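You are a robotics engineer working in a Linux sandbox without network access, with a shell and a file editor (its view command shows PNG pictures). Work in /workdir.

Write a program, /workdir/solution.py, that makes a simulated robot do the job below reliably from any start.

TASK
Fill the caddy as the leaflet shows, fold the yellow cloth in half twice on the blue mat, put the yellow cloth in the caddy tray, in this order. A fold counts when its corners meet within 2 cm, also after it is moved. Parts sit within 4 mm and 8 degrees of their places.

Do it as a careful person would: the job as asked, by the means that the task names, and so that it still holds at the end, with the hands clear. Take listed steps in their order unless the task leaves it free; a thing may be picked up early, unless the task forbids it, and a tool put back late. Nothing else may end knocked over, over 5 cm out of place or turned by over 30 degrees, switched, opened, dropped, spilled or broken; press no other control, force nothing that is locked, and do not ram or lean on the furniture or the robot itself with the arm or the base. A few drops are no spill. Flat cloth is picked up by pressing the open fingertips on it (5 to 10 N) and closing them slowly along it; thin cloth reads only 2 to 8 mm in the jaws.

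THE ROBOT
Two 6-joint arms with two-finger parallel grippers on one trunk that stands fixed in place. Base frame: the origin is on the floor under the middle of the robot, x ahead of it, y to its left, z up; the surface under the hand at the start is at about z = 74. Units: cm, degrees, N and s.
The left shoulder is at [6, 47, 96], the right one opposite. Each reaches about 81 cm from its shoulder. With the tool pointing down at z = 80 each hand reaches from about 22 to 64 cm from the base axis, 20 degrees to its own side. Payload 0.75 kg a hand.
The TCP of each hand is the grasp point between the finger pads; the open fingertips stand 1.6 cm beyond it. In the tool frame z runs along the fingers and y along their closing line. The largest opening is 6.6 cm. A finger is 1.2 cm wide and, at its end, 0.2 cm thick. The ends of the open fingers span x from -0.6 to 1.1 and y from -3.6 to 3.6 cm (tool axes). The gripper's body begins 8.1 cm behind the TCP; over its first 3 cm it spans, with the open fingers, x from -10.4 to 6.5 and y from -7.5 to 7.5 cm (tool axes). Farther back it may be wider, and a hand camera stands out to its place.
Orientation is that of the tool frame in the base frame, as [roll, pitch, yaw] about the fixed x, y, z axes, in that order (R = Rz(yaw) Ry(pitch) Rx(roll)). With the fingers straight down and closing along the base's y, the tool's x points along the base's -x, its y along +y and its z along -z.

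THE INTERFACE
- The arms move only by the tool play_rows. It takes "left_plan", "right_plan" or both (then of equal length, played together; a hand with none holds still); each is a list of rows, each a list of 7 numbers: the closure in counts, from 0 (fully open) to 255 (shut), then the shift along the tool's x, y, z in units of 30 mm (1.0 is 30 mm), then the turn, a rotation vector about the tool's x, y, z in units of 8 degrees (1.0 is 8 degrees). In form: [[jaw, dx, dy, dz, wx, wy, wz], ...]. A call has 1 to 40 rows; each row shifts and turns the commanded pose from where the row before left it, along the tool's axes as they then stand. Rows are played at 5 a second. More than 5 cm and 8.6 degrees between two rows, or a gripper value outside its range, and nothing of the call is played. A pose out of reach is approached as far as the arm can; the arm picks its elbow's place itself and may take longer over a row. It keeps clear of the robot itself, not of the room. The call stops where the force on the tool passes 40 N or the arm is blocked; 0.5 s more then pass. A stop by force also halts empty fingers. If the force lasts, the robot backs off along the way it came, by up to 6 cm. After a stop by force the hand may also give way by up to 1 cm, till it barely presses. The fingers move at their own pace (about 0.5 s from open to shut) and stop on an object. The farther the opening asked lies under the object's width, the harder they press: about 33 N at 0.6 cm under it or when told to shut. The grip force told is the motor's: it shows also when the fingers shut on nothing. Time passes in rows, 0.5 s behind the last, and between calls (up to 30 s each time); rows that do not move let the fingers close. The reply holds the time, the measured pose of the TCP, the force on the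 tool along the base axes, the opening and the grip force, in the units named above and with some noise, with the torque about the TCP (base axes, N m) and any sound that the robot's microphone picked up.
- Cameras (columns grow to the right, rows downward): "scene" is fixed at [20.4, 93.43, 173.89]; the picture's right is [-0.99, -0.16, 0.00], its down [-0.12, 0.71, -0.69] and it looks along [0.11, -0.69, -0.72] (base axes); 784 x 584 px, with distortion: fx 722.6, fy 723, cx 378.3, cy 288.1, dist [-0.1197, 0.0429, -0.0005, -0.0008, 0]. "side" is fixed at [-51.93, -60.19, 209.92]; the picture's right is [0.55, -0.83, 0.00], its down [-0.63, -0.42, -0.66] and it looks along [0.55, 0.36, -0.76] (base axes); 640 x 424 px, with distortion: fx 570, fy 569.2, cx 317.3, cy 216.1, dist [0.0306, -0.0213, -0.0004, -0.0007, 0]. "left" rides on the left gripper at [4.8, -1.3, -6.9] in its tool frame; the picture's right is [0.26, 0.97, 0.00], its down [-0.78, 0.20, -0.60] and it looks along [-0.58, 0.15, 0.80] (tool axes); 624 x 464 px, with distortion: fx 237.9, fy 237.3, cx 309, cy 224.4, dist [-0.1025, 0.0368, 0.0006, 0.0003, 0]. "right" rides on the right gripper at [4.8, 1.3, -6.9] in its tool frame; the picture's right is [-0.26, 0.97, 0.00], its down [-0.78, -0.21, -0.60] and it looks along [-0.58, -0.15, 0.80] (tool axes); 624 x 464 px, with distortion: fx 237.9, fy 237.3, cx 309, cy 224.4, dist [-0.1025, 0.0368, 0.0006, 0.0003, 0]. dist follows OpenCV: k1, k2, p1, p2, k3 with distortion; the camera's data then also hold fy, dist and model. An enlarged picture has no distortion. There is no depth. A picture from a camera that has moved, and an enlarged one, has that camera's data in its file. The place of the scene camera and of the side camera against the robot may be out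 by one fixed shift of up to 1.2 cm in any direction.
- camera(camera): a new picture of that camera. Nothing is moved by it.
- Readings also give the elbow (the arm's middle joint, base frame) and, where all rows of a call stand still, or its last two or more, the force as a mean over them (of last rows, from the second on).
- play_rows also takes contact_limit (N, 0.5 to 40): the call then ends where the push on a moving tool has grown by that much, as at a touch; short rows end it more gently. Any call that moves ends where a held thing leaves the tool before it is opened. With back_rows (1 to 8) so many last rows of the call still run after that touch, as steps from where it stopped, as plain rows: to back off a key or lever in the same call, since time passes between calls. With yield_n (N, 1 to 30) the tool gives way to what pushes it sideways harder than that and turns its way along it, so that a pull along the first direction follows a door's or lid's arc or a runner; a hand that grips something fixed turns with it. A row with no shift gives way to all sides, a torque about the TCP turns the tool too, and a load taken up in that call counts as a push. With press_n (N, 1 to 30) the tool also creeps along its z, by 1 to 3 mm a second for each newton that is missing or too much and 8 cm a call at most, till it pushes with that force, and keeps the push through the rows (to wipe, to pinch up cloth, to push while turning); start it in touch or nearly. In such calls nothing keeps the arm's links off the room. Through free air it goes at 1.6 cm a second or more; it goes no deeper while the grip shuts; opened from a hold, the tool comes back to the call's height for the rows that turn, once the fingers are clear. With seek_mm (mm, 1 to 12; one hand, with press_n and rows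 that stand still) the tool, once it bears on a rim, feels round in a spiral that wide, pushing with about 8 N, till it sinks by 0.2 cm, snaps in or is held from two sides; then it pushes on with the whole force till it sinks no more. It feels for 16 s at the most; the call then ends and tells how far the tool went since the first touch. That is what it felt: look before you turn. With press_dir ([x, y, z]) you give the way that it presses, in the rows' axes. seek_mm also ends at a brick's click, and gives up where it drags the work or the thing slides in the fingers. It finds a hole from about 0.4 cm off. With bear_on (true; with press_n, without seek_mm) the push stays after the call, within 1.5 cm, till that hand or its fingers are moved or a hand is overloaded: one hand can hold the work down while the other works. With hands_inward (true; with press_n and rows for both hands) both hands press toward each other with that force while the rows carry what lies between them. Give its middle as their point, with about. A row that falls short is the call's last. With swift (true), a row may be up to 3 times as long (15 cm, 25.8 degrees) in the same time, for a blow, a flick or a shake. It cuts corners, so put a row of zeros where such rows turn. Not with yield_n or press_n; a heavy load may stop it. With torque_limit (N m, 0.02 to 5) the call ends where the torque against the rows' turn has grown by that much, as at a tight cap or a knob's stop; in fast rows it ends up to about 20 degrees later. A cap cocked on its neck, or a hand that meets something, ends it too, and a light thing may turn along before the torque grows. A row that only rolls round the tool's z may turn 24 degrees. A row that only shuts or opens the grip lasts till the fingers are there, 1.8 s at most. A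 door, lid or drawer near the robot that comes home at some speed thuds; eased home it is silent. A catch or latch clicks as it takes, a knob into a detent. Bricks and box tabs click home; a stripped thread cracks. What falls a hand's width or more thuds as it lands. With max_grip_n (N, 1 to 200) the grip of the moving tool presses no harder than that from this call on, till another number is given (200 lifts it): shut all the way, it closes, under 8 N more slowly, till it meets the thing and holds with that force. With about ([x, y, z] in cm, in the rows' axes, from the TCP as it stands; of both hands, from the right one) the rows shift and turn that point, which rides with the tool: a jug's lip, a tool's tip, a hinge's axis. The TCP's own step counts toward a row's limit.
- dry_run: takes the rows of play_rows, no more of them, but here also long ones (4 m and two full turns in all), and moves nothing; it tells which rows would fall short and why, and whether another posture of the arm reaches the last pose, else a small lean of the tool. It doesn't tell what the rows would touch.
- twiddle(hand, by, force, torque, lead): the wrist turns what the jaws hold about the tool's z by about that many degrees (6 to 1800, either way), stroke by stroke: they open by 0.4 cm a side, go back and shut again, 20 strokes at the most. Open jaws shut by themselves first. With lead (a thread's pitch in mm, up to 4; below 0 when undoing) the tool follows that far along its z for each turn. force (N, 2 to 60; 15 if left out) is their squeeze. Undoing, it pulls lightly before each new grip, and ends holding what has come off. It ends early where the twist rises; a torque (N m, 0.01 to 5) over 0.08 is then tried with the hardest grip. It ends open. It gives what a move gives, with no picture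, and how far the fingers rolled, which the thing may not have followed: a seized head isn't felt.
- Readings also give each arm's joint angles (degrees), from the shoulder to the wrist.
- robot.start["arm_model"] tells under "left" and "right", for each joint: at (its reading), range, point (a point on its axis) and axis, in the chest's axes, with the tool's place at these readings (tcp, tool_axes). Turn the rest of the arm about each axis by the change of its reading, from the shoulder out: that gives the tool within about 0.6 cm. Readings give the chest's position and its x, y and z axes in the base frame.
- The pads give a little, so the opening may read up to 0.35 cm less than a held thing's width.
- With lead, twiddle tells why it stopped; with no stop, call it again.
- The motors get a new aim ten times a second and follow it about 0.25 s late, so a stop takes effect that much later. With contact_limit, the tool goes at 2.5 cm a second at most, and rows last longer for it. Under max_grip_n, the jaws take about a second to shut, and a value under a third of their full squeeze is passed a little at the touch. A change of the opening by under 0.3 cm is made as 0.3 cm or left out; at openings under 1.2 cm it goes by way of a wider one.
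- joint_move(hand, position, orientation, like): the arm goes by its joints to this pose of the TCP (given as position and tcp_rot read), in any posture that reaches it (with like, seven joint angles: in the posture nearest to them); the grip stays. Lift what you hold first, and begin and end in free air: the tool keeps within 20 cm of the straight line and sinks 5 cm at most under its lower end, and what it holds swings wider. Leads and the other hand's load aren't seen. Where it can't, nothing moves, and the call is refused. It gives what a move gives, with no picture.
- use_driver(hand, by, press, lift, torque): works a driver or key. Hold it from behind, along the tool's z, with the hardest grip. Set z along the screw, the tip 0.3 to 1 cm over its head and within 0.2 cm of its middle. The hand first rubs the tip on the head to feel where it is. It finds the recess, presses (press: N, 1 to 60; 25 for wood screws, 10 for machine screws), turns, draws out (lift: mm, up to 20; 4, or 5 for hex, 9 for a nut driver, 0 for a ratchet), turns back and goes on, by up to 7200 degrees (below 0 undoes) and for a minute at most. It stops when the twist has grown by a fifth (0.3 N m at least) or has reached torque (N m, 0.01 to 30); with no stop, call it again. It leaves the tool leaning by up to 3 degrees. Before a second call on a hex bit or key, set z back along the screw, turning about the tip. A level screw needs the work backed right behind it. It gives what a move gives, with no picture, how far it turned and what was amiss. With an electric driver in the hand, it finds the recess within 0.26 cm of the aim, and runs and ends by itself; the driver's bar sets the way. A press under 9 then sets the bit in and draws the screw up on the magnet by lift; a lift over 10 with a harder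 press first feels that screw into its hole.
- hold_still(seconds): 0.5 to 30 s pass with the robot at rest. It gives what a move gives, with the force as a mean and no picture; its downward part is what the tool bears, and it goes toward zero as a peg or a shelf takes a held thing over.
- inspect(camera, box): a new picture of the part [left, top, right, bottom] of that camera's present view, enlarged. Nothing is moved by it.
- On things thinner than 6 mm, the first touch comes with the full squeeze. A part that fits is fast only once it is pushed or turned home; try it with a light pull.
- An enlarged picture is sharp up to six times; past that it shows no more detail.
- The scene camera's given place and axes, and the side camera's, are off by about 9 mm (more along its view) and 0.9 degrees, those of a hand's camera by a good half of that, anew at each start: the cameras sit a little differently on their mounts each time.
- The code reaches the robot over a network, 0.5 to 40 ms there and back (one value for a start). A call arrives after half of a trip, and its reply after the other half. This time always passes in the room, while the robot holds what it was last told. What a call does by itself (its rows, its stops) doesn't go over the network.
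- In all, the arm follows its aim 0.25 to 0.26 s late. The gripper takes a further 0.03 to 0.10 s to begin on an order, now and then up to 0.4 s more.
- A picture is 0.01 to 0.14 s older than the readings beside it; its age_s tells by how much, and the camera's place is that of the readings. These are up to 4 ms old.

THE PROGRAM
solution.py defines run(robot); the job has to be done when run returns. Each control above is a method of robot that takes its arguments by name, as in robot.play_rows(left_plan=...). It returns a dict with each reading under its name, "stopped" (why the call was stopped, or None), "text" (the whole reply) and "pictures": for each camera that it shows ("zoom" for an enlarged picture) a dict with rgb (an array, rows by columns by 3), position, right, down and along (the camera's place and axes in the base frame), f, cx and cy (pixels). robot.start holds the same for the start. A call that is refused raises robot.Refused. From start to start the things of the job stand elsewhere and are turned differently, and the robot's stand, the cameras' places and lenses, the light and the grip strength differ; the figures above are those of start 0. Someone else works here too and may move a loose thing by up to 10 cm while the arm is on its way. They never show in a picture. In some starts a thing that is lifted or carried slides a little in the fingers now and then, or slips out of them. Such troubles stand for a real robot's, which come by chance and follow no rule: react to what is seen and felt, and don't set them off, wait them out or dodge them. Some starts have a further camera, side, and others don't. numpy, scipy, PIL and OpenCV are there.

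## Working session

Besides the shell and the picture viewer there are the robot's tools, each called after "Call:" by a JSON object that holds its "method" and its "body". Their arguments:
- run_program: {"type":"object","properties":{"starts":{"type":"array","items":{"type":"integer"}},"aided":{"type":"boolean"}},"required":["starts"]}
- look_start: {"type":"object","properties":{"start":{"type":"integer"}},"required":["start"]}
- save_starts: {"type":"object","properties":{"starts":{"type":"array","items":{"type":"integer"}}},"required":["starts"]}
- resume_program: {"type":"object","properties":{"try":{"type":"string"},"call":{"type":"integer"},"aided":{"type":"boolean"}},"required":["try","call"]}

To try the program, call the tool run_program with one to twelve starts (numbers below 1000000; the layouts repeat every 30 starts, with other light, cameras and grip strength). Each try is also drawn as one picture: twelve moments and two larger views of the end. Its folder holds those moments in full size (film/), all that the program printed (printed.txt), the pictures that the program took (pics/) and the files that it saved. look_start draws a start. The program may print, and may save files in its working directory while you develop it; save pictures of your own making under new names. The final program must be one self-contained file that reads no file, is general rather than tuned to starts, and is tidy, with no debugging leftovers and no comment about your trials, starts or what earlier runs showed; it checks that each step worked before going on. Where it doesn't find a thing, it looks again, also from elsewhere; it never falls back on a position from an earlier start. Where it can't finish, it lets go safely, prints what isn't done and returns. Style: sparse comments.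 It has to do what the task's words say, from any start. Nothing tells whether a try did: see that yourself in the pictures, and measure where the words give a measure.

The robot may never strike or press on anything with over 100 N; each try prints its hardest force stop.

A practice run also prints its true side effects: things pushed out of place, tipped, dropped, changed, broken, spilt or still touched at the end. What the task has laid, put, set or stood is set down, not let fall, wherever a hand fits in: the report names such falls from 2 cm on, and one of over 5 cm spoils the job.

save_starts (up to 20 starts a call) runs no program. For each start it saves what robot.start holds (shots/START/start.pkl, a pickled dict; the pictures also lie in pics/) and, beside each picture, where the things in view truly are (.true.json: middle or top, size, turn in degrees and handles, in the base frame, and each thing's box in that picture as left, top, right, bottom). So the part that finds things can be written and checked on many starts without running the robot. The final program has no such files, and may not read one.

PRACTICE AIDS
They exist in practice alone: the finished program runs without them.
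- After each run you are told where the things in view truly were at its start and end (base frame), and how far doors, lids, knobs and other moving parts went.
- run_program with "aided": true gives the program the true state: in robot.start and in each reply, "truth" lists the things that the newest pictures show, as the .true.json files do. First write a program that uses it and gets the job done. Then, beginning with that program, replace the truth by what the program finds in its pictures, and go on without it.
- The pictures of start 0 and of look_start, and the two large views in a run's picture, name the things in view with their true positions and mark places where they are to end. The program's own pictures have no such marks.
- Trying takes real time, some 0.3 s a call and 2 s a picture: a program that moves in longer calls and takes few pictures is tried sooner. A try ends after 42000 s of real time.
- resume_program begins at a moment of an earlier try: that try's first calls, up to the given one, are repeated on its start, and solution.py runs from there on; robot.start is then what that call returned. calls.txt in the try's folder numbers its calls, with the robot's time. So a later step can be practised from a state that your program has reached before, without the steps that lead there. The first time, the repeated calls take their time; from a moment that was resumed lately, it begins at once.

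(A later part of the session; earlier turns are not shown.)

```bash
cd /workdir && cat src/p6_cloth.py && sed -n 1,140p src/p7_fold.py
```

```text
# ---------------------------------------------------------------- seeing and holding cloth

CLOTH = 29.5
CREASE = CLOTH / 2
CORNERS = CLOTH * np.array([(0, 0), (1, 0), (1, 1), (0, 1)])
TIP = 1.6

Corner = namedtuple("Corner", "point inward blunt")
# Its corners go round from the near right by the far right; tips are the rim's nearest points to them.
Outline = namedtuple("Outline", "corners tips sides yaw")


class Patch:
    """The cloth as it lies on the table, seen from above."""

    CELL = 0.15

    def __init__(self, views, near, level=MAT_TOP + 0.3, grounds=("blue", "wood")):
        spots = grid(near, 45, self.CELL)
        yellow, ground = np.zeros((2,) + spots.shape[:2], bool)
        for view in views:
            pixels = view.project(at_height(spots, level))
            yellow |= sample(view.mask("yellow"), pixels) > 0.5
            ground |= sample(sum(map(view.mask, grounds)) > 0, pixels) > 0.5
        ground = cv2.morphologyEx(np.uint8(ground), cv2.MORPH_OPEN, disc(2)) > 0
        mask = ndimage.binary_fill_holes(largest(cv2.morphologyEx(np.uint8(yellow & ~ground), cv2.MORPH_CLOSE, disc(2))))
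        self.points, self.area = spots[mask], mask.sum() * self.CELL ** 2
        if self.area < 15:
            raise Trouble("the cloth is not in view")
        columns, rows = cv2.findContours(np.uint8(mask), cv2.RETR_EXTERNAL, cv2.CHAIN_APPROX_NONE)[0][0][:, 0].T
        self.middle, self.rim = self.points.mean(0), spots[rows, columns]
        self.bare = cv2.dilate(np.uint8(ground), disc(5))[rows, columns] > 0
        self.tree = KDTree(self.points)

    def inward(self, point, radius=4):
        return unit(self.points[self.tree.query_ball_point(point, radius)].mean(0) - point)

    def corner(self, way, near=None, span=np.inf):
        """Where the rim's sides meet. Blunt tells how unlike a square corner it is: 1 is 12 degrees or 0.6 cm amiss."""
        point = self.farthest(way, near, span)
        rim = np.roll(self.rim, -norm(self.rim - point).argmin(), 0) - point
        sides = [side[np.abs(np.maximum.accumulate(norm(side)) - 3.7) < 2] for side in (rim, rim[::-1])]
        if min(map(len, sides)) < 5:
            return Corner(point, -unit(way), np.inf)
        ways = np.array([unit((norm(side) - norm(side).mean()) @ side) for side in sides])
        normals = left_of(ways)
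        vertex = np.linalg.lstsq(normals, [side.mean(0) @ n for side, n in zip(sides, normals)], rcond=None)[0]
        blunt = max(abs(np.degrees(np.arcsin(ways[0] @ ways[1]))) / 12, (norm(rim - vertex).min() - 0.2) / 0.6)
        if blunt > 1.5:
            return Corner(point, self.inward(point), blunt)
        return Corner(point + vertex, unit(ways.sum(0)), blunt)

    def farthest(self, way, near=None, span=np.inf):
        rim = self.rim if near is None else self.rim[self.bare & (norm(self.rim - near) < span)]
        if not len(rim):
            raise Trouble("the cloth's corner is not where it was")
        return rim[rim @ unit(way) > (rim @ unit(way)).max() - 0.1].mean(0)

    def outline(self, yaw):
        """The four straight sides that fit the rim."""
        yaw += wrap(cv2.minAreaRect(np.float32(self.rim))[2] - yaw, 90)
        ends, lines = [self.farthest(heading(yaw + turn)) for turn in (-135, -45, 45, 135, -135)], []
        for start, end in zip(ends, ends[1:]):
            along, aside = local(np.r_[(start + end) / 2, bearing(end - start)], self.rim).T
            side = self.rim[(np.abs(along) < 0.4 * norm(end - start)) & (aside < 4)]
            line = cv2.fitLine(np.float32([start, *side, end]), cv2.DIST_HUBER, 0.3, 0.01, 0.01)[:, 0]
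            lines.append(np.cross([*line[2:], 1], [*line[:2], 0]) * np.sign(line[:2] @ (end - start)))
        corners = np.cross(np.roll(lines, 1, 0), lines)
        corners = corners[:, :2] / np.maximum(corners[:, 2:], 0.01)
        return Outline(corners, self.nearest(corners), norm(np.roll(corners, -1, 0) - corners), yaw)

    def square(self, outline):
        """The place of the near right corner if the cloth lay open, with its near edge where it is."""
        def misfit(place):
            x, y = local(place, self.rim[::2]).T
            off = np.max([-x, x - CLOTH, -y, y - CLOTH], 0)
            return np.maximum(off, 3 * off)

        right, left = outline.corners[[0, 3]]
        yaw = bearing(left - right) - 90
        starts = [np.r_[corner, yaw] for corner in (right, left - CLOTH * unit(left - right))]
        places = [robust_fit(misfit, start, start, (2, 2, 5), 0.2)[0] for start in starts]
        return min(places, key=lambda place: np.minimum(np.abs(misfit(place)), 1).sum())

    def nearest(self, points):
        return self.rim[KDTree(self.rim).query(points)[1]]


def largest(mask):
    labels, _ = ndimage.label(mask)
    return labels == 1 + np.bincount(labels.ravel(), minlength=2)[1:].argmax()


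def lowest_corner(views, grip, depth):
    """A point so far above the lowest one of the cloth that hangs from the grip."""
    heights = np.arange(max(grip[2] - 1.45 * CLOTH, RIM + 2), grip[2] - 0.3 * CLOTH, 0.3)
    spots = np.array([at_height(grid(grip, 13, 0.3), z) for z in heights])
    votes, fingers = np.zeros(spots.shape[:3]), np.all([view.mask("dark") for view in views], 0)
    for view in views:
        near = cv2.dilate(cv2.erode(np.uint8(view.mask("yellow")), disc(1)), disc(16))
        yellow = cv2.dilate(cv2.erode(near & view.mask("straw"), disc(1)), disc(3))
        votes += sample(np.maximum(yellow, 0.6 * fingers), view.project(spots))
    hull = spots[largest(votes > 2.5)]
    if len(hull) < 300:
        raise Trouble("the hanging cloth's lowest corner was not seen")
    tip = np.median(hull[hull[:, 2] < hull[0, 2] + 0.1], 0)
    return tip + depth * unit(hull[norm(hull - tip) < 3.5].mean(0) - tip)


def yellow_spots(view, spots):
    return spots[ndimage.binary_opening(sample(view.mask("yellow"), view.project(spots)) > 0.5, iterations=2)]


def fingertips(arm):
    return (arm.tool @ [0, 0, TIP, 1])[:3]


def check_hold(*arms):
    for arm in arms:
        if not 0.035 < arm.gap < 1.5:
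            raise Trouble(f"the {arm.name} hand does not hold the cloth")


def hand_cloud(arm, tool):
    matrix, wrist = pose_frame(tool), backed(tool, arm.HAND)[:3]
    way = at_height(-arm.outward(wrist), 0.5)
    forearm = wrist + block((0, 12), (-3, 3), (-3, 3)) @ [way, at_height(left_of(way), 0), (0, 0, 1)]
    return np.concatenate([hand_points(arm.OPEN) @ matrix[:3, :3].T + matrix[:3, 3], forearm])


def dangling(arm, point, spin, lean=(0, 0)):
    """The pose with the fingertips at this point in the air, leaning farther out only where it must."""
    out = arm.outward(point)
    most = min(48 + 3 * (point[2] - TABLE), 90) - lean @ out
    for short in range(30):
        for tilt in sorted(np.arange(-40, max(most, 1), 3), key=abs):
            tool = backed(pose(point[:2] - short * out, point[2], spin, lean + tilt * out), TIP)
            if arm.stretch(tool) < 60 and arm.reaches(tool, 57.5 + norm(tool[3:5]) / 18):
                return tool
    raise Trouble(f"the {arm.name} hand cannot hold the cloth there")


def reachable(arm, tool):
    return dangling(arm, backed(tool, -TIP)[:3], tool[5], tool[3:5])


def tilted(point, spin, tilt):
    """The pose with both fingertips at this point."""
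    return backed(pose(point, point[2], spin, tilt * heading(spin)), TIP)


def level(point, way, back=0):
    """The pose with level fingers that point this way, at the point or so far short of it."""
    return backed(pose(point, point[2], way, 90 * heading(way)), back)


def flat_hold(point, way, pitch, splay, opening=0, camera=-1):
    """A hand's pose on the end of a strip that runs this way, with that end turned up by the pitch.

    The lower fingertip is at the point. The camera is on the hand's right (-1) or left (1).
    """
    dive = np.interp(pitch, (25, 90, 180), (P['dive'], 0, -P['rear']))
    axes = rot([0, 0, way]) @ rot([0, pitch, 0]) @ rot([0, 0, splay]) @ rot([0, dive, 0])
    middle = point + opening / 2 * axes[:, 2] * np.sign(axes[2, 2])
    return backed(frame_pose(frame(middle, axes[:, [1, 2, 0]] * [camera, camera, 1])), TIP)


def off_stand(arm, tool, point):
    """The shift that keeps this point of the hand clear of the stand's edge by the arm's own readings too."""
    off = (arm.chain(arm.joints_for(tool)) @ np.linalg.inv(pose_frame(tool)) @ [*point, 1])[:3] - [STAND_FRONT, 0, STAND_TOP]
    normal = np.array([1, 0, 0] if off[2] < 0.2 else [0.88, 0, 0.47])
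    return np.r_[max(0.65 - off @ normal, 0) * normal, 0, 0, 0]


def sweep(stops, step=3.0, wait=1):
    """Move one or both hands through their stops, keeping time with each other."""
    legs = {arm: arm.route(poses) for arm, poses in stops.items()}
    counts = row_count(np.diff(list(legs.values()), axis=1), step).max(0)
    paths = {arm: sum(map(arm.leg, poses, poses[1:], counts), []) for arm, poses in legs.items()}
    holders = [arm for arm in paths if arm.opening == 0 and arm.gap > 0.08]
    for _ in range(4):
        stopped = follow(paths, wait=wait)
        if not stopped and all(norm(arm.pose[:3] - path[-1][:3]) < 5 for arm, path in paths.items()):
            return
        check_hold(*holders)
        if "left the tool" not in (stopped or ""):
            mark('short', None, why=stopped, off=[arm.pose - path[-1] for arm, path in paths.items()])  # dev
            break
        done = sum(norm(np.array(path)[:, :3] - arm.pose[:3]) for arm, path in paths.items()).argmin()
        paths = {arm: path[done:] for arm, path in paths.items()}
    raise Trouble("a move was stopped")


def press(plans, force):
    """Play rows with the fingertips of one or both hands pressed down."""
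    down = unit(-sum(arm.tool[2, :3] for arm in plans)).tolist()
    reply = next(iter(plans)).robot.play_rows(
        **{f"{arm.name}_plan": rows for arm, rows in plans.items()}, press_n=force, press_dir=down)
    for arm in plans:
        arm.note(reply)
    if reply["stopped"] and "left the tool" not in reply["stopped"]:
        raise Trouble("a hand was stopped on the cloth")


def stroke(arm, way, opening, count):
    """Rows that take the hand this way along the table while its jaws go to the opening."""
    step, rows = np.r_[at_height(way, 0) @ arm.tool[:3, :3] / 3 / count, 0, 0, 0], []
    for arm.opening in np.linspace(arm.opening, opening, count + 1)[1:]:
        rows.append(arm.row(step))
    return rows + [arm.row()]


def gliding(arm, way, turn):
    """Rows that take the fingertips this way along the table while they turn."""
    tips = fingertips(arm)
    frames = [frame(tips + share * at_height(way, 0), rot([0, 0, share * turn])) @ frame(-tips, np.eye(3)) @ arm.tool
              for share in np.linspace(0, 1, min(int(max(norm(way), abs(turn) / 4)) + 3, 40))]
    return [*map(arm.row, steps_between(np.array(frames))), arm.row()]


def rocking(arm, angle):
    return [arm.row((0, 0, 0, angle / 8, 0, 0)), arm.row()]


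def slope(arm):
    """By how many degrees the fingertips are out of level."""
    return np.degrees(-arm.tool[2, 1] / arm.tool[2, 2])


def touch(tools, opening, force):
    for arm in tools:
        arm.opening = opening
    sweep({arm: [shifted(tool, z=1.5)] for arm, tool in tools.items()})
    for arm, tool in tools.items():
        arm.settle(shifted(tool, z=0.6), 0.2, 3, height=0.4)
    press({arm: [arm.row()] * 5 for arm in tools}, force)


def pinch(tools, openings, force=8):
    """Pinch up cloth, from ever wider openings until it holds. A narrow one takes only the top layer."""
    for count, opening in enumerate(openings, 1):
        touch(tools, opening, force)
        mark('pressed', None, aim=np.array([backed(t, -TIP)[:2] for t in tools.values()]))  # dev
        press({arm: rocking(arm, slope(arm)) + stroke(arm, (0, 0), 0, 6) for arm in tools}, force)
        follow({arm: [shifted(arm.pose, z=z) for z in (0, 0.7, 1.4, 2.2)] for arm in tools}, wait=1)
        mark('pinched', None, opening=opening, gap=[10 * arm.gap for arm in tools])  # dev
        if all(0.11 < arm.gap < (0.6 if count < len(openings) else 1.5) for arm in tools):
            return
    for arm in tools:
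        arm.jaws(opening)
    raise Trouble("a hand does not get hold of the cloth")


def clamp(arm):
    """Bring the upper finger down on the lower one."""
    step, rows = (0, -np.sign(arm.tool[2, 1]) * arm.opening / 48, 0, 0, 0, 0), []
    for arm.opening in np.linspace(arm.opening, 0, 9)[1:]:
        rows.append(arm.row(step))
    arm.play(rows + [arm.row()] * 2)
    if arm.gap > 1:
        arm.opening = arm.gap
        arm.jaws(0, rows=6)


def unclamp(*arms):
    """Draw the lower fingers out from under the cloth, while the upper ones lay it flat."""
    for arm in arms:
        arm.opening = 1.5
    way = ((0, 0.5), (0, 0.5), (2.5, 1.2), (2.5, 9)) if P['pat'] == 0 else ((0, 0.4), (0, 0.4), (2, 0.1), (4, -0.1), (4, 9))
    sweep({arm: [shifted(arm.pose, -back * unit(arm.pose[3:5]), z) for back, z in way] for arm in arms}, 1.5)


def release(*arms, way=(0, 0)):
    for arm in arms:
        arm.opening = 2.5
    sweep({arm: [arm.pose] * 2 for arm in arms})
    follow({arm: [reachable(arm, shifted(arm.pose, np.multiply(way, min(z / 4, 1)), z)) for z in (2, 4, 7, 11)]
            for arm in arms})


# ---------------------------------------------------------------- folding

# How the right and left hand hold an edge: their distance, how they point inward and where their cameras are.
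Hold = namedtuple("Hold", "span splays cameras", defaults=((20, -20), (-1, 1)))
# The middle of the front edge of the robot's own stand. Cloth is drawn over it, and taken where it sticks out.
EDGE = np.array([STAND_FRONT, 2, 0])
# The strip's way down (short of its place, height). Its edges drag before the rest lands, which keeps them together.
LANDING = np.array([(-23, 14.5), (-21, 12.6), (-18, 11.2), (-12, 10.4), (-6, 4.5), (-2.5, 2), (0, 1.5)])


def arc(radius, *elevations):
    return [radius * heading(180 - elevation) for elevation in elevations]


class Folding:
    """The bench is where both hands can spread the cloth: x runs away from its near right corner, y to the left."""

    def __init__(self, table):
        self.table, self.left, self.right, self.tried = table, table.left, table.right, []
        left, right, aside = self.left, self.right, heading(table.caddy[2])
        shift = min((0, 3, 5, 7, 9), key=lambda s: self.choose_bench(table.caddy + [*s * aside, 0])[0] + 6 * (s > 0) + s)
        if shift:
            table.shift_caddy(shift * aside)
        self.bench = self.choose_bench(table.caddy)[1]
        self.yaw = self.bench[2]
        most = int(bearing(left.outward(self.at(2, 12)))) + 40
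        self.quarter = self.choose_place(table.caddy, CLOTH / 2, [(right, (13, 2), 73), (right, (3, 2), 68)], [(-10.5, 0), (-9, -9)], (most - 15, most))[1]
        self.splays = np.interp(norm(self.quarter[:2] - right.shoulder[:2]), (52, 68), (38, 60)), -60
        self.tray = np.r_[placed(table.caddy, [0, TRAY_ROW]), table.caddy[2]]
        self.retake = self.take_from_mat
        self.brinks = {arm: self.find_brink(arm) for arm in (right, left)}

    def choose_bench(self, caddy):
        reaches = [(self.right, (0, 2), 65), (self.right, (CREASE, -12.6), 57.5), (self.right, (31, 2.4), 79),
                   (self.left, (25, 16), 68), (self.left, (9, 15), 56)]
        return self.choose_place(caddy, CLOTH, reaches, [(-10, 0), (-10, CLOTH)], (-15, 22))

    def choose_place(self, caddy, size, reaches, overhangs, yaws):
        """The cost and the place of the near right corner where a square of this size had best lie.

        Reaches are points that an arm must get to, each with its greatest distance from the shoulder.
        Overhangs are points that must stay in front of the robot's stand.
        """
        mat, options = self.table.mat, []
        spots = grid(mat[:2] - size / 2, 22, 1.0).reshape(-1, 1, 2)
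        for yaw in range(*yaws, 3):
            def at(points):
                return spots + placed(np.array([0, 0, yaw]), points)

            rim = at(np.linspace(CORNERS, np.roll(CORNERS, 1, 0), 4, endpoint=False).reshape(-1, 2) * size / CLOTH)
            beyond = np.hstack([norm(at([point]) - arm.shoulder[:2]) - most for arm, point, most in reaches])
            cramped = np.hstack([24 - norm(rim - self.left.shoulder[:2]), STAND_FRONT - at(overhangs)[..., 0],
                                 2 - outside(caddy, CADDY_SIZE, rim), 3.3 - outside(caddy, CADDY_SIZE, rim[:, :3]),
                                 -MAT_SIZE[1] / 2 - 3 - local(mat, rim)[..., 1]])
            cost = (40 * np.maximum(cramped, 0).sum(-1) + 350 / size ** 2 * np.maximum(outside(mat, MAT_SIZE, rim) + 2, 0).sum(-1)
                    + (10 * np.maximum(beyond, 0) + 0.1 * np.maximum(beyond + 5, 0) ** 2).sum(-1))
            options.append((cost.min(), np.r_[spots[cost.argmin(), 0], yaw]))
        return min(options, key=first)

    def at(self, x, y, z=0):
        return placed(self.bench, [x, y, MAT_TOP + z])

    def clear(self, arm, tool, room=2, hand=hand_points(2.5)):
        """The pose, raised until the hand is clear of what stands on the table."""
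        options = (shifted(tool, z=z) for z in range(16))
        return next((t for t in options if self.table.room(arm, t, hand) > room), tool)

    def stand_by(self):
        arm, rest = self.right, pose((32, -28), 97, 40)
        if norm(arm.pose[:3] - rest[:3]) > 4:
            arm.move(raised(arm.pose, CLEAR - 4), raised(shifted(arm.pose, -6 * arm.outward(arm.pose)), CLEAR))
            arm.swing(rest)

    def peer(self, arm, point, distance, turn=0):
        """Look at the point from as nearly straight above as the arm can."""
        ahead = arm.outward(point)
        point = point[:2] - 0.1 * distance * heading(bearing(ahead) + turn)
        stances = [facing(at_height(point, TABLE), distance, bearing(ahead) + turn, tilt * ahead)
                   for tilt in range(-10, 61, 5)]
        stance = next((s for s in stances if arm.reaches(s, 58)), within_reach(arm, stances[4]))
        arm.opening = arm.OPEN
        sweep({arm: [raised(arm.pose, min(stance[2], CLEAR)), self.clear(arm, stance)]}, 4)
        return look(arm)

    def find_cloth(self, near, distance=44):
        self.stand_by()
        views, patch = [], None
        for turn, elsewhere in ((0, (14, 14)), (50, (14, -10)), (-50, (14, 38)), (0, None)):
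            views.append(self.peer(self.left, near, distance, turn))
            try:
                patch = Patch(views, near)
            except Trouble:
                near = elsewhere and self.at(*elsewhere)
                continue
            if patch.bare.mean() > 0.97:
                break
            near = (patch.middle + patch.rim[~patch.bare].mean(0)) / 2
        if patch is None:
            raise Trouble("the cloth was not found")
        return patch

    def pinches(self, arm, point, ridges, count=1):
        """The best poses with both fingertips on the point, closing about square to a ridge, with their cost."""
        options = [((turn / 10) ** 2 + (tilt / 40) ** 2 + (heading(ridge) @ arm.outward(point) < -0.3), ridge + turn, tilt)
                   for ridge in ridges for turn in range(-40, 41, 8) for tilt in range(-44, 49, 4)]
        for room in (1, -0.3) if abs(outside(self.table.caddy, CADDY_SIZE, point)) > 2.2 else ():
            found = []
            for cost, yaw, tilt in sorted(options):
                tool = tilted(at_height(point, MAT_TOP), yaw, tilt)
                if (len(found) < count and arm.stretch(tool) < 60 and arm.reaches(tool, 57.5 + abs(tilt) / 18)
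                        and min(self.table.room(arm, shifted(tool, z=z), hand_points(5)) for z in (0, 6)) > room):
                    found.append((cost, tool))
            if found:
                return found
        raise Trouble(f"the {arm.name} hand does not reach the cloth")

    def pinch_pair(self, aims):
        """For each arm's point and ridge, a pose that leaves room for the other hand."""
        right, left = self.right, self.left
        rights, lefts = (self.pinches(arm, *aims[arm], 60) for arm in (right, left))
        trees = [KDTree(hand_cloud(right, tool)) for _, tool in rights]
        clouds = [np.concatenate([hand_cloud(left, shifted(tool, z=z)) for z in (0, 4, 8)]) for _, tool in lefts]
        for _, i, j in sorted((a[0] + b[0], i, j) for i, a in enumerate(rights) for j, b in enumerate(lefts)):
            if trees[i].query(clouds[j], distance_upper_bound=2.5)[0].min() > 2.5:
                return {right: rights[i][1], left: lefts[j][1]}
        raise Trouble("there is no room for both hands")

    def reaching(self, arm, point, spin, tilt):
        """The pose with the fingertips on the point and about this tilt."""
        for (turn, room), option in product(((0, 0.3), (-10, -0.1), (-15, -0.6)), sorted(range(5, 57, 2), key=lambda t: abs(t - tilt))):
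            tool = tilted(at_height(point, MAT_TOP), spin + turn, option)
            if arm.reaches(tool, 60) and self.table.room(arm, tool, hand_points(4.5)) > room:
                return tool
        raise Trouble(f"the {arm.name} hand does not reach the cloth")

    def approach(self, tools):
        """Bring the hands over these poses, the left one first."""
        left, right = self.left, self.right
```

```bash
cd /workdir && sed -n 140,400p src/p7_fold.py
```

```text
        left, right = self.left, self.right
        if left in tools:
            sweep({left: [raised(left.pose, TABLE + 8), shifted(tools[left], z=7)]}, 4, wait=0)
        else:
            park(left)
        if right in tools:
            right.swing(shifted(tools[right], -8 * right.outward(tools[right]), 13))
            sweep({right: [shifted(tools[right], z=7)]}, wait=0)

    def span(self):
        return norm(fingertips(self.left) - fingertips(self.right))

    def carry(self, hold, places, stops, step=4.5, ground=MAT_TOP):
        """Move the right hand through stops (x, z and maybe a pitch) over a place, with the left one abreast."""
        paths = {self.right: [], self.left: []}
        for (x, z, *pitch), place in zip(stops, np.broadcast_to(places, (len(stops), 3))):
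            point = placed(place, [x, 0, ground + z])
            for (arm, path), splay, camera, least in zip(paths.items(), hold.splays, hold.cameras, (32, 0)):
                tool = flat_hold(point, place[2], max(*pitch or [90], least), splay, 0, camera)
                path.append(self.clear(arm, reachable(arm, tool), 0.5))
                point = backed(shifted(path[-1], hold.span * heading(place[2] + 90)), -TIP)[:3]
        sweep(paths, step)

    def over_stand(self, hold, stops, step=3):
        self.carry(hold, EDGE - [0, hold.span / 2, 0], stops, step, STAND_TOP)

    def over_bench(self, hold, stops):
        self.carry(hold, np.r_[self.at(0, 2.5)[:2], self.yaw], stops, 3)

    def stretch(self, span, most):
        """Let the cloth hang from both hands and pull it taut between them. Gives their distance."""
        left, right = self.left, self.right
        self.over_stand(Hold(span), [(9, 31)], 4.5)
        while (span := self.span()) < most:
            way = unit(fingertips(left) - fingertips(right)) @ left.tool[:3, :3]
            right.note(left.play([left.row()] * 12, press_n=5, press_dir=way.tolist()))
            if self.span() < span + 1.3:
                mark('stretched', None, before=span, span=self.span())  # dev
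                return self.span()
        raise Trouble("the hands do not both hold the cloth")

    def comb(self, hold, hang):
        """Draw the hanging cloth over the stand's edge, so that no corner tucks under when it is drawn this way again."""
        self.over_stand(hold, [(8, hang + 2), (5, hang - 6.5), *arc(hang - 6.5, 75, 50), *arc(hang - 5.5, 36),
                               *arc(hang + 1, 32), *arc(hang + 6, 60), (3, hang + 4)])

    def straighten(self, hold):
        """Bend the hanging strip's edges toward the robot, so that they trail when it is drawn away."""
        self.over_stand(hold, [(9, 10.5), *arc(7.5, 90, 65, 40, 20, 40, 65, 90), (9, 10.5)], 4.5)

    def put_down(self):
        """Lay whatever the hands hold on the mat and draw them back."""
        holders = [arm for arm in (self.right, self.left) if arm.opening == 0]
        if self.right not in holders:
            self.stand_by()
        elif self.left not in holders:
            park(self.left)
        span = min(norm(fingertips(self.left) - fingertips(self.right)) - 1, 24) if len(holders) == 2 else 12
        if holders:
            high = max(*(fingertips(arm)[2] for arm in holders), STAND_TOP + 12) - MAT_TOP
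            stops = (18, high), (28, max(high - 8, 16)), (24, 20), (12, 11), (1, 3)
            follow({arm: [reachable(arm, shifted(arm.pose, z=z)) for z in (3, 6, 9)] for arm in holders})
            try:
                sweep({arm: [self.clear(arm, dangling(arm, self.at(x, 3 + span * (arm is self.left), z),
                                                      self.yaw - 60 * arm.side)) for x, z in stops]
                       for arm in holders}, 4.5)
            finally:
                release(*holders)
            self.stand_by()

    def take_from_mat(self):
        """The left hand pinches the cloth where it sticks out farthest."""
        patch = self.find_cloth(self.at(13, 14)[:2])
        left, rim = self.left, patch.rim[::3]
        cost = (sum(norm(rim - spot) < 4 for spot in self.tried[-2:]) + ~patch.bare[::3] - norm(rim - patch.middle) / 50
                + 3 * (outside(self.table.caddy, CADDY_SIZE, rim) < 6) + 3 * (norm(rim - left.shoulder[:2]) > 66)
                + 3 * (rim[:, 0] < STAND_FRONT + 10) + 2 * (outside(self.table.mat, MAT_SIZE, rim) > 3))
        spot = rim[cost.argmin()]
        self.tried.append(spot)
        inward = patch.inward(spot)
        tool = self.pinches(left, spot + 3.5 * inward, bearing(inward) + np.arange(0, 360, 90))[0][1]
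        sweep({left: [shifted(tool, z=12)]}, 4, wait=0)
        pinch({left: tool}, (3.5, 4.5, 6))

    def take_from_stand(self):
        self.stand_by()
        self.take_corner(self.left, -20, 1)
        self.left.move(shifted(self.left.pose, (6, 0), 15))

    def take_from_tray(self):
        right, tray = self.right, self.tray
        park(self.left)
        patch = Patch([self.peer(right, tray, 30)], tray, FLOOR + 0.7, ["dark"])
        inside = np.minimum(KDTree(patch.rim).query(patch.points)[0], -outside(tray, TRAY_SIZE, patch.points) - 2)
        if inside.max() < 1.5:
            raise Trouble("the cloth is not in the tray")
        spot = patch.points[np.argmax(np.minimum(inside, 3) - norm(patch.points - placed(tray, [-12, -10])) / 100)]
        tool = shifted(self.pinches(right, spot, [bearing(right.outward(spot))])[0][1], z=0.7)
        sweep({right: [shifted(tool, z=10)]}, 4, wait=0)
        pinch({right: tool}, (3.4, 4.5, 6))

    def pick_up(self):
        """One hand takes the cloth from where it was left, or else from where it is found. Gives that hand and the other."""
        for take in dict.fromkeys((self.retake, self.take_from_mat, self.take_from_stand, self.take_from_tray)):
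            with suppress(Trouble):
                take()
                self.retake = self.take_from_mat
                return sorted((self.left, self.right), key=lambda arm: arm.opening)
            self.put_down()
        raise Trouble("the cloth could not be picked up")

    def find_tip(self, holder, taker, near, way, back, heights, depth=2):
        views = []
        for turn, z in zip((18, -18, 0), heights):
            around = way - turn * taker.side
            aim = around + 8 * taker.side
            tool = pose(near[:2] - back * heading(around), z + 0.17 * back, aim, 80 * heading(aim))
            taker.swing(self.clear(taker, tool))
            views.append(look(taker))
        return lowest_corner(views, fingertips(holder), depth)

    def take_tip(self, holder, taker, depth):
        """One hand lets the cloth hang and the other takes its lowest corner. Gives the length between them."""
        def aloft(arm, y):
            point = np.array([38.0, y * arm.side, 126.0])
            return dangling(arm, point, bearing(arm.outward(point)))

        if taker.opening == 0:
            sweep({holder: [aloft(holder, 7)], taker: [aloft(taker, 7)]}, 4, wait=0)
            check_hold(holder)
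            taker.jaws(taker.OPEN)
            sweep({taker: [aloft(taker, 24)]}, 4, wait=0)
        else:
            sweep({holder: [dangling(holder, fingertips(holder) + [0, 0, 28], holder.pose[5]), aloft(holder, 7)]},
                  4, wait=0)
        top = backed(aloft(holder, 7), -TIP)[:3]
        way = bearing(taker.outward(top)) - 42 * taker.side
        taker.opening = taker.OPEN
        tip = self.find_tip(holder, taker, top, way, 21, (95, 92, 89))
        mark('length', None, length=norm(tip - top))  # dev
        turn = wrap(way + 180 - bearing(tip - top))
        turn -= np.clip(turn, -40, 40)
        goal = top + [0, 0, 95 - tip[2]]
        if goal[2] < 110:
            raise Trouble("the cloth hangs in a bundle")
        sweep({holder: [dangling(holder, goal, holder.pose[5] + turn)]}, wait=2)
        grasp = self.find_tip(holder, taker, goal + rot([0, 0, turn]) @ (tip - top), way, 13, (94.5, 93, 91), depth)
        mark('tip', None, tip=grasp)  # dev
        if not 88 < grasp[2] < goal[2] - 13 or not taker.reaches(level(grasp, way), 60):
            raise Trouble("the hanging corner is out of reach")
        sweep({taker: [level(grasp, way, 7), level(grasp, way, -0.5)]}, 2)
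        taker.settle(level(grasp, way, -0.5), 0.4, 2, height=0.3)
        taker.jaws(0, rows=4)
        mark('caught', taker, gap=10 * taker.gap)  # dev
        return norm(fingertips(holder) - grasp)

    def unfold(self):
        """Pass the cloth from hand to hand until they hold opposite corners, and go on to neighbouring ones."""
        (holder, taker), cornered = self.pick_up(), False
        for count in range(8):
            length = self.take_tip(holder, taker, 2 + 0.3 * (count % 4))
            if taker.gap < 0.05:
                continue
            if cornered and length > 28:
                self.lay_triangle(Hold(min(length + 2, 36)))
                with suppress(Trouble):
                    return self.open_triangle()
                mark('closed', None)  # dev
                release(self.left)
                park(self.left)
                holder, taker = self.left, self.right
            holder, taker, cornered = taker, holder, True
        raise Trouble("the cloth does not hang open")

    def lay_triangle(self, hold):
        """Lay the two free corners down one on the other."""
        self.over_stand(Hold(24), [(15, 26)], 4.5)
        self.comb(hold, 20.5)
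        self.over_bench(hold, [(27, 26), (26, 21), (19, 17), (4, 5), (1, 3)])
        release(self.left)

    def open_triangle(self):
        """The left hand takes only the upper of the two corners and turns it up like a page."""
        left, anchor, ahead = self.left, fingertips(self.right), heading(self.yaw)
        rim = Patch([self.peer(left, self.at(15, 19), 36)], self.at(14, 14)).rim
        apex = rim[rim @ ahead > (rim @ ahead).max() - 4]
        spot = apex.mean(0) - P['apex'] * ahead
        mark('trail', left, spot=spot, wide=np.ptp(apex @ left_of(ahead)), far=norm(spot - anchor[:2]))  # dev
        if np.ptp(apex @ left_of(ahead)) > 16 or norm(spot - anchor[:2]) < 16:
            raise Trouble("no corner trails behind")
        tool = self.pinches(left, spot, [self.yaw + P['ridge']])[0][1]
        sweep({left: [shifted(tool, z=12)]}, 4, wait=0)
        for back, opening in (0, 2.8), (1, 2.9), (-0.5, 3.1), (1.6, 3.3):
            with suppress(Trouble):
                for _ in range(2):
                    if left.gap > 0.6:
                        pinch({left: shifted(tool, -back * ahead)}, [opening])
        if left.gap > 0.29:
            raise Trouble("the upper corner does not come up alone")
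        edge = fingertips(left) - anchor
        sweep({left: [dangling(left, anchor + rot(at_height(-angle * left_of(ahead), 0)) @ edge, tool[5])
                      for angle in (30, 60, 90)]})
        mark('paged', left)  # dev

    def take_hem(self, outline):
        """Pinch up both ends of the near edge."""
        spots = {}
        for arm, corner, tip in zip((self.right, self.left), outline.corners[[0, 3]], outline.tips[[0, 3]]):
            corner = tip + min(norm(corner - tip), 1.5) * unit(corner - tip)
            spots[arm] = placed(np.r_[corner, outline.yaw], [3.1, -2.5 * arm.side])
        tools = self.pinch_pair({arm: (spot, [outline.yaw - 90 * arm.side]) for arm, spot in spots.items()})
        self.approach(tools)
        pinch(tools, (4, 5))

    def survey_stand(self, arm):
        arm.opening = arm.OPEN
        arm.swing(flat_hold(placed(EDGE, [5, 15 * arm.side, STAND_TOP + 20]), 0, 90, 0, 0, arm.side))
        return look(arm)

    def find_brink(self, arm):
        """How much farther out than expected this arm sees the stand's front, dark against the floor."""
        park(self.left)
        spots = at_height(grid(EDGE[:2] + [0.45, 0], 9, 0.05)[::5, 156:-156], STAND_TOP - 6)
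        view = self.survey_stand(arm)
        light = np.clip(sample(view.rgb.max(-1), view.project(spots)), 90, 140).mean(0)
        steps = ndimage.gaussian_filter1d(light, 2, order=1)
        mark('brink', None, x=spots[0, steps.argmax(), 0] - spots[..., 0].mean(), step=steps.max())  # dev
        return spots[0, steps.argmax(), 0] - spots[..., 0].mean() if steps.max() > 1 else 0

    def find_overhang(self, arm):
        """The part of the cloth that sticks out over the stand's edge."""
        spots = yellow_spots(self.survey_stand(arm), at_height(grid(EDGE[:2] + [28.7, 0], 30, 0.15)[:, :60], STAND_TOP))
        if (spots[:, 0] > STAND_FRONT).sum() < 60:
            raise Trouble("the cloth does not stick out over the stand")
        return spots

    def take_corner(self, arm, splay, camera):
        """Get the lower finger under the overhang's corner on this arm's side and clamp it."""
        def aim(x, z, low, slant):
            point = [STAND_FRONT + self.brinks[arm] + x, y - inset * arm.side, STAND_TOP + z]
            tool = flat_hold(point, 0, 180 + 18 * low, splay - low * (slant * arm.side + splay), arm.OPEN, camera)
            return tool, off_stand(arm, tool, point)

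        def stop(x, z, low):
            return self.clear(arm, sum(aim(x, z, low, slant)), 0.4, HAND_BODY)

        for inset, gap in (P['grip'], 0.6), (P['grip'] - 0.7, 0.3), (P['grip'] + 0.8, 0.4):
            spots = self.find_overhang(arm)
            y = np.percentile(spots[:, 1], 50 + 49.7 * arm.side)
            out = min(spots[np.abs(spots[:, 1] - y) < 4, 0].max() - STAND_FRONT, 3.5)
            slants = [s for s in (range(-20, 31, 5) if camera == arm.side else [30]) if arm.reaches(aim(5, -4, 1, s)[0], 60)]
            if not slants:
                raise Trouble(f"the {arm.name} hand does not reach the overhang")
            slant = min(slants, key=lambda s: aim(gap, -3, 1, s)[1][0] + abs(s - 15) / 120)
            arm.swing(stop(7, 8, 0.5), wait=0)
            with suppress(Trouble):
                sweep({arm: [stop(7, -2, 1)]})
                front = np.insert(grid((y - 3 * arm.side, STAND_TOP - 4), 4.5, 0.15), 0, STAND_FRONT + out, -1)
                droop = STAND_TOP - yellow_spots(look(arm), front)[:, 2].min(initial=STAND_TOP)
                under, tip = -np.clip(droop + 1.2, 4, 6.3), max(np.hypot(out - self.brinks[arm], droop) - 3, P['edge'])
                mark('end', None, y=y, out=out, droop=droop, slant=slant, shift=aim(gap, -3, 1, slant)[1][0])  # dev
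```

```bash
cd /workdir && sed -n 400,660p src/p7_fold.py; cat dev/cy.py dev/y1.py dev/mk.sh
```

```text
                mark('end', None, y=y, out=out, droop=droop, slant=slant, shift=aim(gap, -3, 1, slant)[1][0])  # dev
                sweep({arm: [stop(5, under, 1), stop(gap, under, 1)]}, 2, wait=0)
                sweep({arm: [stop(gap + 0.4, -2, 1), stop(1.6, -0.3, 1), stop(1.6, 0.6, 0.8), stop(1.6, 0.8, 0), stop(tip, 1, 0)]}, 0.8)
                arm.settle(stop(tip - 0.2, 1, 0), 0.25, 2, height=0.4)
                arm.move(stop(tip, 0.55, 0))
                clamp(arm)
                mark('shut', None, gap=10 * arm.gap, hand=arm.name)  # dev
                return check_hold(arm)
            arm.jaws(arm.OPEN)
            arm.move(shifted(arm.pose, (6, 0)), shifted(arm.pose, (6, 0), 12))
        raise Trouble(f"the {arm.name} hand does not get hold of a corner")

    def take_corners(self, hold):
        """One hand after the other changes over to the overhang's corners, and they lift the cloth off the stand."""
        for arm, splay, camera in zip((self.right, self.left), hold.splays, hold.cameras):
            check_hold(self.left, self.right)
            release(arm)
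            self.take_corner(arm, splay, camera)
        hold = hold._replace(span=self.span())
        self.carry(hold, [STAND_FRONT, fingertips(self.right)[1], 0],
                   [(1, 3.5, 170), (1, 10, 145), (8, 12, 135), (14, 17, 125), (14, 25, 100)], 3, STAND_TOP)
        mark('up', self.left)  # dev
        return hold

    def drag(self, hold, right, left):
        """Draw the hanging cloth onto the stand until the hands are so far behind its edge."""
        yaw = np.degrees(np.arctan((left - right) / hold.span))
        stops = np.array([(5, 31), (5, 17), *arc(17, 75, 50, 25), *arc(right, 4)])
        self.carry(hold, [EDGE + [x, -hold.span / 2, -yaw * x / right] for x, _ in stops], stops * [0, 1], 3.5, STAND_TOP)
        check_hold(self.left, self.right)

    def measure_hang(self, hold):
        """How long the cloth is below the right and the left hand, by how far it trails on the stand."""
        self.drag(hold, 28, 28)
        behind = {arm: fingertips(arm) for arm in (self.right, self.left)}
        self.over_stand(hold, [(-22, 7), (-15, 14)])
        hangs = []
        for arm, tips in behind.items():
            spots = yellow_spots(look(arm), at_height(grid(tips[:2] + [23, 3 * arm.side], 8, 0.2), STAND_TOP + 0.2))
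            hangs.append(np.max(spots[:, 0] - tips[0], initial=17))
        mark('tail', None, hangs=hangs, span=hold.span, behind=[t[0] for t in behind.values()])  # dev
        return np.array(hangs)

    def square_up(self, rounds):
        """Change the held edge for the opposite one, by way of the stand, until the hands hold two true corners."""
        left, right, hold = self.left, self.right, Hold(min(self.span() - 3, 22))
        sweep({arm: [dangling(arm, at_height(fingertips(arm), 93), arm.pose[5])] for arm in (left, right)}, 4, wait=0)
        for count in range(7):
            span = self.stretch(hold.span - 1, CLOTH + 5)
            hold = Hold(min(0.95 * span, 26.5))
            hangs = self.measure_hang(hold)
            if hangs.min() < 19 and hangs.max() < 24:
                self.over_stand(hold, [(-13, 32)], 4.5)
                raise Trouble("the cloth does not hang open")
            hangs = np.where(hangs > 19, hangs, hangs.max())
            if count >= rounds and 24 < span < CLOTH and np.abs(hangs - 26.2).max() < 2:
                self.over_stand(hold, [(-13, 32)], 4.5)
                return hold, hangs.mean()
            P['heel'] = np.random.rand() < 0.5  # dev
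            self.over_stand(hold, [(x, hangs.mean() - z) for x, z in ((-6, 5), (4, 6), (7, 2))] if P['heel'] else [(-13, 32)], 4)
            self.drag(hold, *hangs - P['out'] - list(self.brinks.values()))
            mark('landed', None)  # dev
            hold = self.take_corners(hold)
        raise Trouble("the cloth does not hang straight")

    def smooth(self, corner, tip, diagonal):
        """One fingertip holds the cloth while the other strokes it out, from its tip to the corner's place."""
        way, options = unit(unit(corner - tip) + diagonal), []
        spot = corner - max(2.2 * norm(corner - tip) + 1.4, P['iron']) * way
        for arm in (self.left, self.right):
            with suppress(Trouble):
                cost, tool = self.pinches(arm, spot + 3.3 * way, bearing(way) + np.array([90, -90]))[0]
                options.append((cost + 3 * (arm is self.right), arm, tool))
        if options:
            _, arm, tool = min(options, key=first)
            side = np.sign(pose_frame(tool)[:2, 1] @ way)
            way = side * unit(pose_frame(tool)[:2, 1])
            tools = {arm: shifted(tool, -2.6 * way)}
            self.approach(tools)
            touch(tools, 1.3, 4)
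            press({arm: rocking(arm, slope(arm) - 3 * side) + stroke(arm, 2.6 * way, arm.OPEN, 6)
                   + rocking(arm, 4.5 * side)}, 4)
            arm.move(shifted(arm.pose, z=4))

    def smooth_corners(self):
        """Stroke out the corners for as long as that helps. Gives the cloth and how far it is from flat."""
        before, near = np.full(4, 5.5), self.at(13, 14)[:2]
        while True:
            patch = self.find_cloth(near)
            place = patch.square(patch.outline(self.yaw))
            corners = placed(place, CORNERS)
            tips = patch.nearest(corners)
            lacks = norm(corners - tips)
            off = np.abs(outside(np.r_[corners.mean(0), place[2]], CLOTH, patch.rim))
            mark('seen', None, lacks=lacks, off=np.percentile(off, (50, 98)), place=place, area=patch.area / 8.7)  # dev
            worst = np.argmax(lacks * (lacks < before - 0.3))
            if not P['lack'] < lacks[worst] < before[worst] - 0.3 or np.median(off) > 0.5:
                return patch, max(*lacks, np.percentile(off, 98))
            before[worst], near = lacks[worst], placed(place, [13, 14])
            self.smooth(corners[worst], tips[worst], unit(corners[worst] - corners.mean(0)))

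    def lay_flat(self):
        self.unfold()
        for count in range(4):
            hold, hang = self.square_up(1 if count else 2)
            self.over_bench(hold, [(31, 31), (31, 27.5), (28, 26), (23, 24), (13, 15, 75), (5, 5, 60), (2, 1.3, 60)])
            self.left.opening = self.right.opening = 1.5
            self.over_bench(hold, [(2, 1.3, 60), (2, 1.3, 60), (-2, 0.9, 100), (-2, 11, 100)])
            patch, off = self.smooth_corners()
            mark('smoothed', None, near=off, area=patch.area / 8.7)  # dev
            if off < P['flat'] + 0.1 * count:
                return patch
            self.take_hem(patch.outline(self.yaw))
        raise Trouble("the cloth does not lie flat")

    def first_fold(self, patch):
        """Lift the cloth by both ends of its middle line, so that its halves hang together, and lay them on the mat."""
        arms = right, left = self.right, self.left
        place = patch.square(patch.outline(self.yaw))
        tools = {right: self.reaching(right, placed(place, [P['crease'], 2.7]), place[2] + 90, 45),
                 left: self.reaching(left, placed(place, [P['crease'], CLOTH - 3]), place[2] - 90, 9)}
        self.approach(tools)
        pinch(tools, [4.5])
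        sweep({arm: [shifted(arm.pose, z=MAT_TOP + 15 - fingertips(arm)[2])] for arm in arms}, 2)
        hold = Hold(CLOTH - 5.9, [-arm.side * norm(arm.pose[3:5]) for arm in arms])
        mark('hung1', None, span=self.span(), leans=hold.splays)  # dev
        self.straighten(hold)
        self.over_bench(hold, LANDING + [15, 0])
        check_hold(left, right)
        mark('lay1', None)  # dev
        return hold

    def change_grip(self, hold):
        """Rest the strip on the stand with its right end sticking out, and take it by that end."""
        left, right, out = self.left, self.right, P['over'] - 2.7 + self.brinks[self.right]
        sweep({arm: [reachable(arm, shifted(arm.pose, z=z)) for z in (6, 16)] for arm in (right, left)}, 2)
        self.straighten(hold)
        turns = np.array([(9, -12, 0, 15), (7, -13, 30, 15), (3, -14, 60, 15)] + [(out, 8 + y, 90, z) for y, z in LANDING])
        self.carry(hold, turns[:, :3] + [STAND_FRONT, 0, 0], turns[:, 2:] * [0, 1], 3, STAND_TOP)
        mark('strip', None)  # dev
        return self.take_corners(Hold(0, self.splays, (-1, -1)))

    def second_fold(self, hold):
        """Lay half of the hanging strip on the mat and bring the held corners down on the free ones."""
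        def along(place, stops, step):
            self.carry(hold._replace(span=hold.span + P['taut']), np.r_[placed(place, [0, P['aside']]), place[2]], stops, step)
            check_hold(left, right)

        left, right, place, hang = self.left, self.right, self.quarter, CLOTH - 1.6
        back = -min(9, place[0] - STAND_FRONT - 5)
        along(place, [(back, hang + 3)], 4)
        mark('hung2', None)  # dev
        along(place, [(back, hang), (back + 3.5, hang - 1.2, 92), (back + 9, hang - 2.5, 95), (9, hang - 4.5, 98),
                      (13, hang - 8.4, 105), (15.5, 14, 100), (13.5, 12.3, 75), (11, 10.3, 58), (9, 8.5, 45)], 2)
        patch = Patch([look(right), look(left)], place, MAT_TOP + 0.5)
        corners = [patch.corner(heading(place[2] - way), place[:2], 8) for way in (135, 155, 170)]
        turns = wrap(bearing(np.array([corner.inward for corner in corners])) - 45 - place[2])
        corner, turn = min(zip(corners, turns), key=lambda option: option[0].blunt + abs(option[1]) / 10)
        mark('laid', None, corner=corner.point, off=local(place, corner.point), blunt=corner.blunt, turn=turn)  # dev
        if corner.blunt > P['blunt'] or abs(turn) > 30:
            raise Trouble("the strip's free end does not lie flat")
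        target = np.r_[corner.point, place[2] + 0.7 * np.clip(turn, -20, 20)]
        along(target, [(5, 5.7, 30), (P['short'], 3.3, 10), (P['short'], P['low'], 0)], 1.5)
        mark('down', left)  # dev
        unclamp(left, right)
        square = self.find_square(np.r_[placed(target, [7, 7]), target[2]])
        self.inspect_corners(square, MAT_TOP)
        corner = placed(square, [-CLOTH / 4, -CLOTH / 4])
        self.smooth(corner, corner, heading(square[2] - 135))
        square = self.find_square(square)
        self.inspect_corners(square, MAT_TOP)
        return square

    def inspect_corners(self, square, ground):
        corner = placed(square, [-CLOTH / 4, -CLOTH / 4, ground + 0.5])
        stances = [facing(corner, 14, way, 40 * heading(way)) for way in square[2] + np.array([10, 45, 80])]
        arm = max(self.right, self.left, key=lambda arm: sum(map(arm.reaches, stances)))
        arm.opening = arm.OPEN
        self.approach({arm: self.clear(arm, reachable(arm, stances[0]))})
        for stance in stances:
            sweep({arm: [self.clear(arm, reachable(arm, stance))]}, wait=2)
            view = magnify(look(arm), corner, 5)
            mark('close', None, hand=arm.name, corner=corner, yaw=square[2])  # dev
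        arm.move(raised(arm.pose, TABLE + 15))

    def find_square(self, near):
        self.stand_by()
        outline = Patch([self.peer(self.left, near, 26)], near, MAT_TOP + 0.5).outline(near[2])
        mark('square', None, sides=outline.sides, lack=norm(outline.tips - outline.corners), yaw=outline.yaw)  # dev
        if np.abs(outline.sides - CLOTH / 2).max() > P['square']:
            raise Trouble("the second fold is not even")
        return np.r_[outline.corners.mean(0), outline.yaw]

    def slide(self, arm, square, goal):
        """The open fingertips push the folded cloth to another place."""
        way, turn = goal[:2] - square[:2], wrap(goal[2] - square[2])
        far = max(square[:2], goal[:2], key=lambda point: norm(point - arm.shoulder[:2]))
        tools = {arm: shifted(self.pinches(arm, far, [bearing(arm.outward(far)) - turn / 2])[0][1], square[:2] - far, 0.5)}
        self.approach(tools)
        touch(tools, arm.OPEN, 3)
        press({arm: gliding(arm, way, turn)}, 3)
        arm.move(shifted(arm.pose, z=5))

    def launch(self, tray):
        """The folded cloth's place in front of the tray, with its closed corner toward the right hand."""
        for offset in (-19, -8.5), (-19, -7), (-19, -5), (-17, -10), (-15, -11), (-13, -13):
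            spot = placed(tray, offset)
            with suppress(Trouble):
                way = self.pinches(self.right, spot + self.right.outward(spot), [bearing(spot - tray[:2])])[0][1][5]
                place = np.r_[spot + P['beak'] * heading(way), way + 135]
                if place[0] > STAND_FRONT + 12:
                    return place
        raise Trouble("the right hand does not reach past the caddy")

    def store(self, square):
        """Pinch the folded cloth at its closed corner and draw it low over the wall, so that it trails into the tray."""
        right, tray = self.right, self.tray
        goal = self.launch(tray)
        self.slide(min(self.left, right, key=lambda arm: norm(goal[:2] - arm.shoulder[:2])), square, goal)
        square = self.find_square(goal)
        spot = square[:2] + P['beak'] * heading(square[2] + 45)
        tool = self.pinches(right, spot, [square[2] - 135])[0][1]
        self.approach({right: tool})
        pinch({right: tool}, (P['wide'], right.OPEN))
        way, stops = tray[:2] + (P['beak'] + 0.5) * unit(tray[:2] - spot) - spot, []
        turn = wrap(bearing(way) - square[2] - 40)
        for share, z in (0, P['lift'] - 1), (0.12, P['lift']), (0.3, P['lift']), (0.5, P['lift'] - 1), (0.7, 2.8), (0.85, 2.1), (1, 1.2):
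            point, spin = at_height(spot + share * way, TABLE + z), tool[5] + turn * (1 - np.exp(-3 * share))
            stops.append(self.clear(right, dangling(right, point, spin, (1 - share) * tool[3:5]), 0.8))
        self.retake = self.take_from_tray
        sweep({right: stops}, 1.5)
        mark('drawn', right, gap=10 * right.gap)  # dev
        release(right)
        patch = Patch([self.peer(right, tray, 30)], tray, FLOOR + 0.7, ["dark"])
        over, outline = outside(tray, TRAY_SIZE, patch.rim).max(), patch.outline(bearing(way) - 45)
        mark('stored', None, over=over, area=patch.area, sides=outline.sides, lack=norm(outline.tips - outline.corners), yaw=outline.yaw - tray[2], mid=local(tray, patch.middle))  # dev
        if over > 0.5 or not 0.2 < patch.area / CLOTH ** 2 < 0.28:
            raise Trouble("the cloth does not lie folded in the tray")
        self.stand_by()
        self.inspect_corners(np.r_[outline.corners.mean(0), outline.yaw], FLOOR)

    def fold_and_store(self):
        strip = self.first_fold(self.lay_flat())
        self.store(self.second_fold(self.change_grip(strip)))

    def finish(self, mishaps):
        """Start over until the cloth lies well folded in the tray."""
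        for _ in range(14):
            try:
                return self.fold_and_store()
            except mishaps as trouble:
                print(f"Starting over with the cloth: {trouble}.")
            for step in (self.left.untangle, self.right.untangle, self.put_down):
                with suppress(*mishaps):
                    step()
        raise Trouble("the cloth could not be folded well enough")
import traceback
SHOTS = {'hung1', 'hung2', 'fail', 'short', 'lay1', 'landed', 'strip', 'tail', 'closed'}
LIMIT = 1700
CHOICES = dict(apex=[2], ridge=[-135], out=[3.2], comb=[0], lack=[.9], pat=[0,1], flat=[1.3], blunt=[4], square=[4], crease=[14.6], over=[2.5], edge=[0.5], grip=[2.4], dive=[40], rear=[28], short=[3.2], wide=[6], lift=[6], beak=[7.3], iron=[7.4], aside=[1.8], taut=[.6], low=[1.6])
P.update({k: v[0] for k, v in CHOICES.items()}) if 'P' in dir() else 0
def cycles(F):
    rng = np.random.default_rng(); LOG['state']['bench'] = F.bench; t0 = time.time(); quick = 0
    while time.time() - t0 < LIMIT and quick < 4:
        CYCLE[0] += 1; t1 = NOW[0]
        P.update({k: v[rng.integers(len(v))] for k, v in CHOICES.items()})
        try:
            F.fold_and_store()
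        except Trouble as e: mark('fail', None, why=str(e))
        except Exception: mark('fail', None, why=traceback.format_exc()[-400:])
        try:
            F.left.untangle(); F.right.untangle(); F.put_down()
        except Exception as e: mark('fail', None, why='putdown ' + repr(e))
        for a in (F.left, F.right): a.untangle()
        quick = quick + 1 if NOW[0] - t1 < 40 else 0; dump()
def go(F, L, R): cycles(F)
import traceback
def run(robot):
    robot = Spy(robot); L, R = Arm(robot, 'left'), Arm(robot, 'right'); ROBOT[:] = robot, L, R
    rng = np.random.default_rng(); out = []
    try:
        s = survey_table(robot, L, R); table = Table(s)
        LOG['state'] = dict(L=L.error, R=R.error, mat=s.mat, caddy=s.caddy, bal=(L.balance, R.balance))
        try: Filling(table).fill()
        except Exception as e:
            print(traceback.format_exc()[-300:])
            for a in (L, R): a.jaws(6.6); a.move(raised(a.pose, 95))
        LOG['state']['caddy_end'] = table.caddy; note_('FILLED')
        cycles(Folding(table))
    except Exception: print(traceback.format_exc()[-600:])
    finally: dump(); print('t', NOW[0], round(time.time() - T0))
#!/bin/sh
# dev/mk.sh experiment.py : solution.py = sources (without the final run) + hook + experiment
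cd /workdir; cat $(ls src/p*.py | grep -v p9_) dev/hook.py "$@" > solution.py; python3 -m py_compile solution.py
python3 dev/lint.py | grep undefined | grep -v "set()"
true
```

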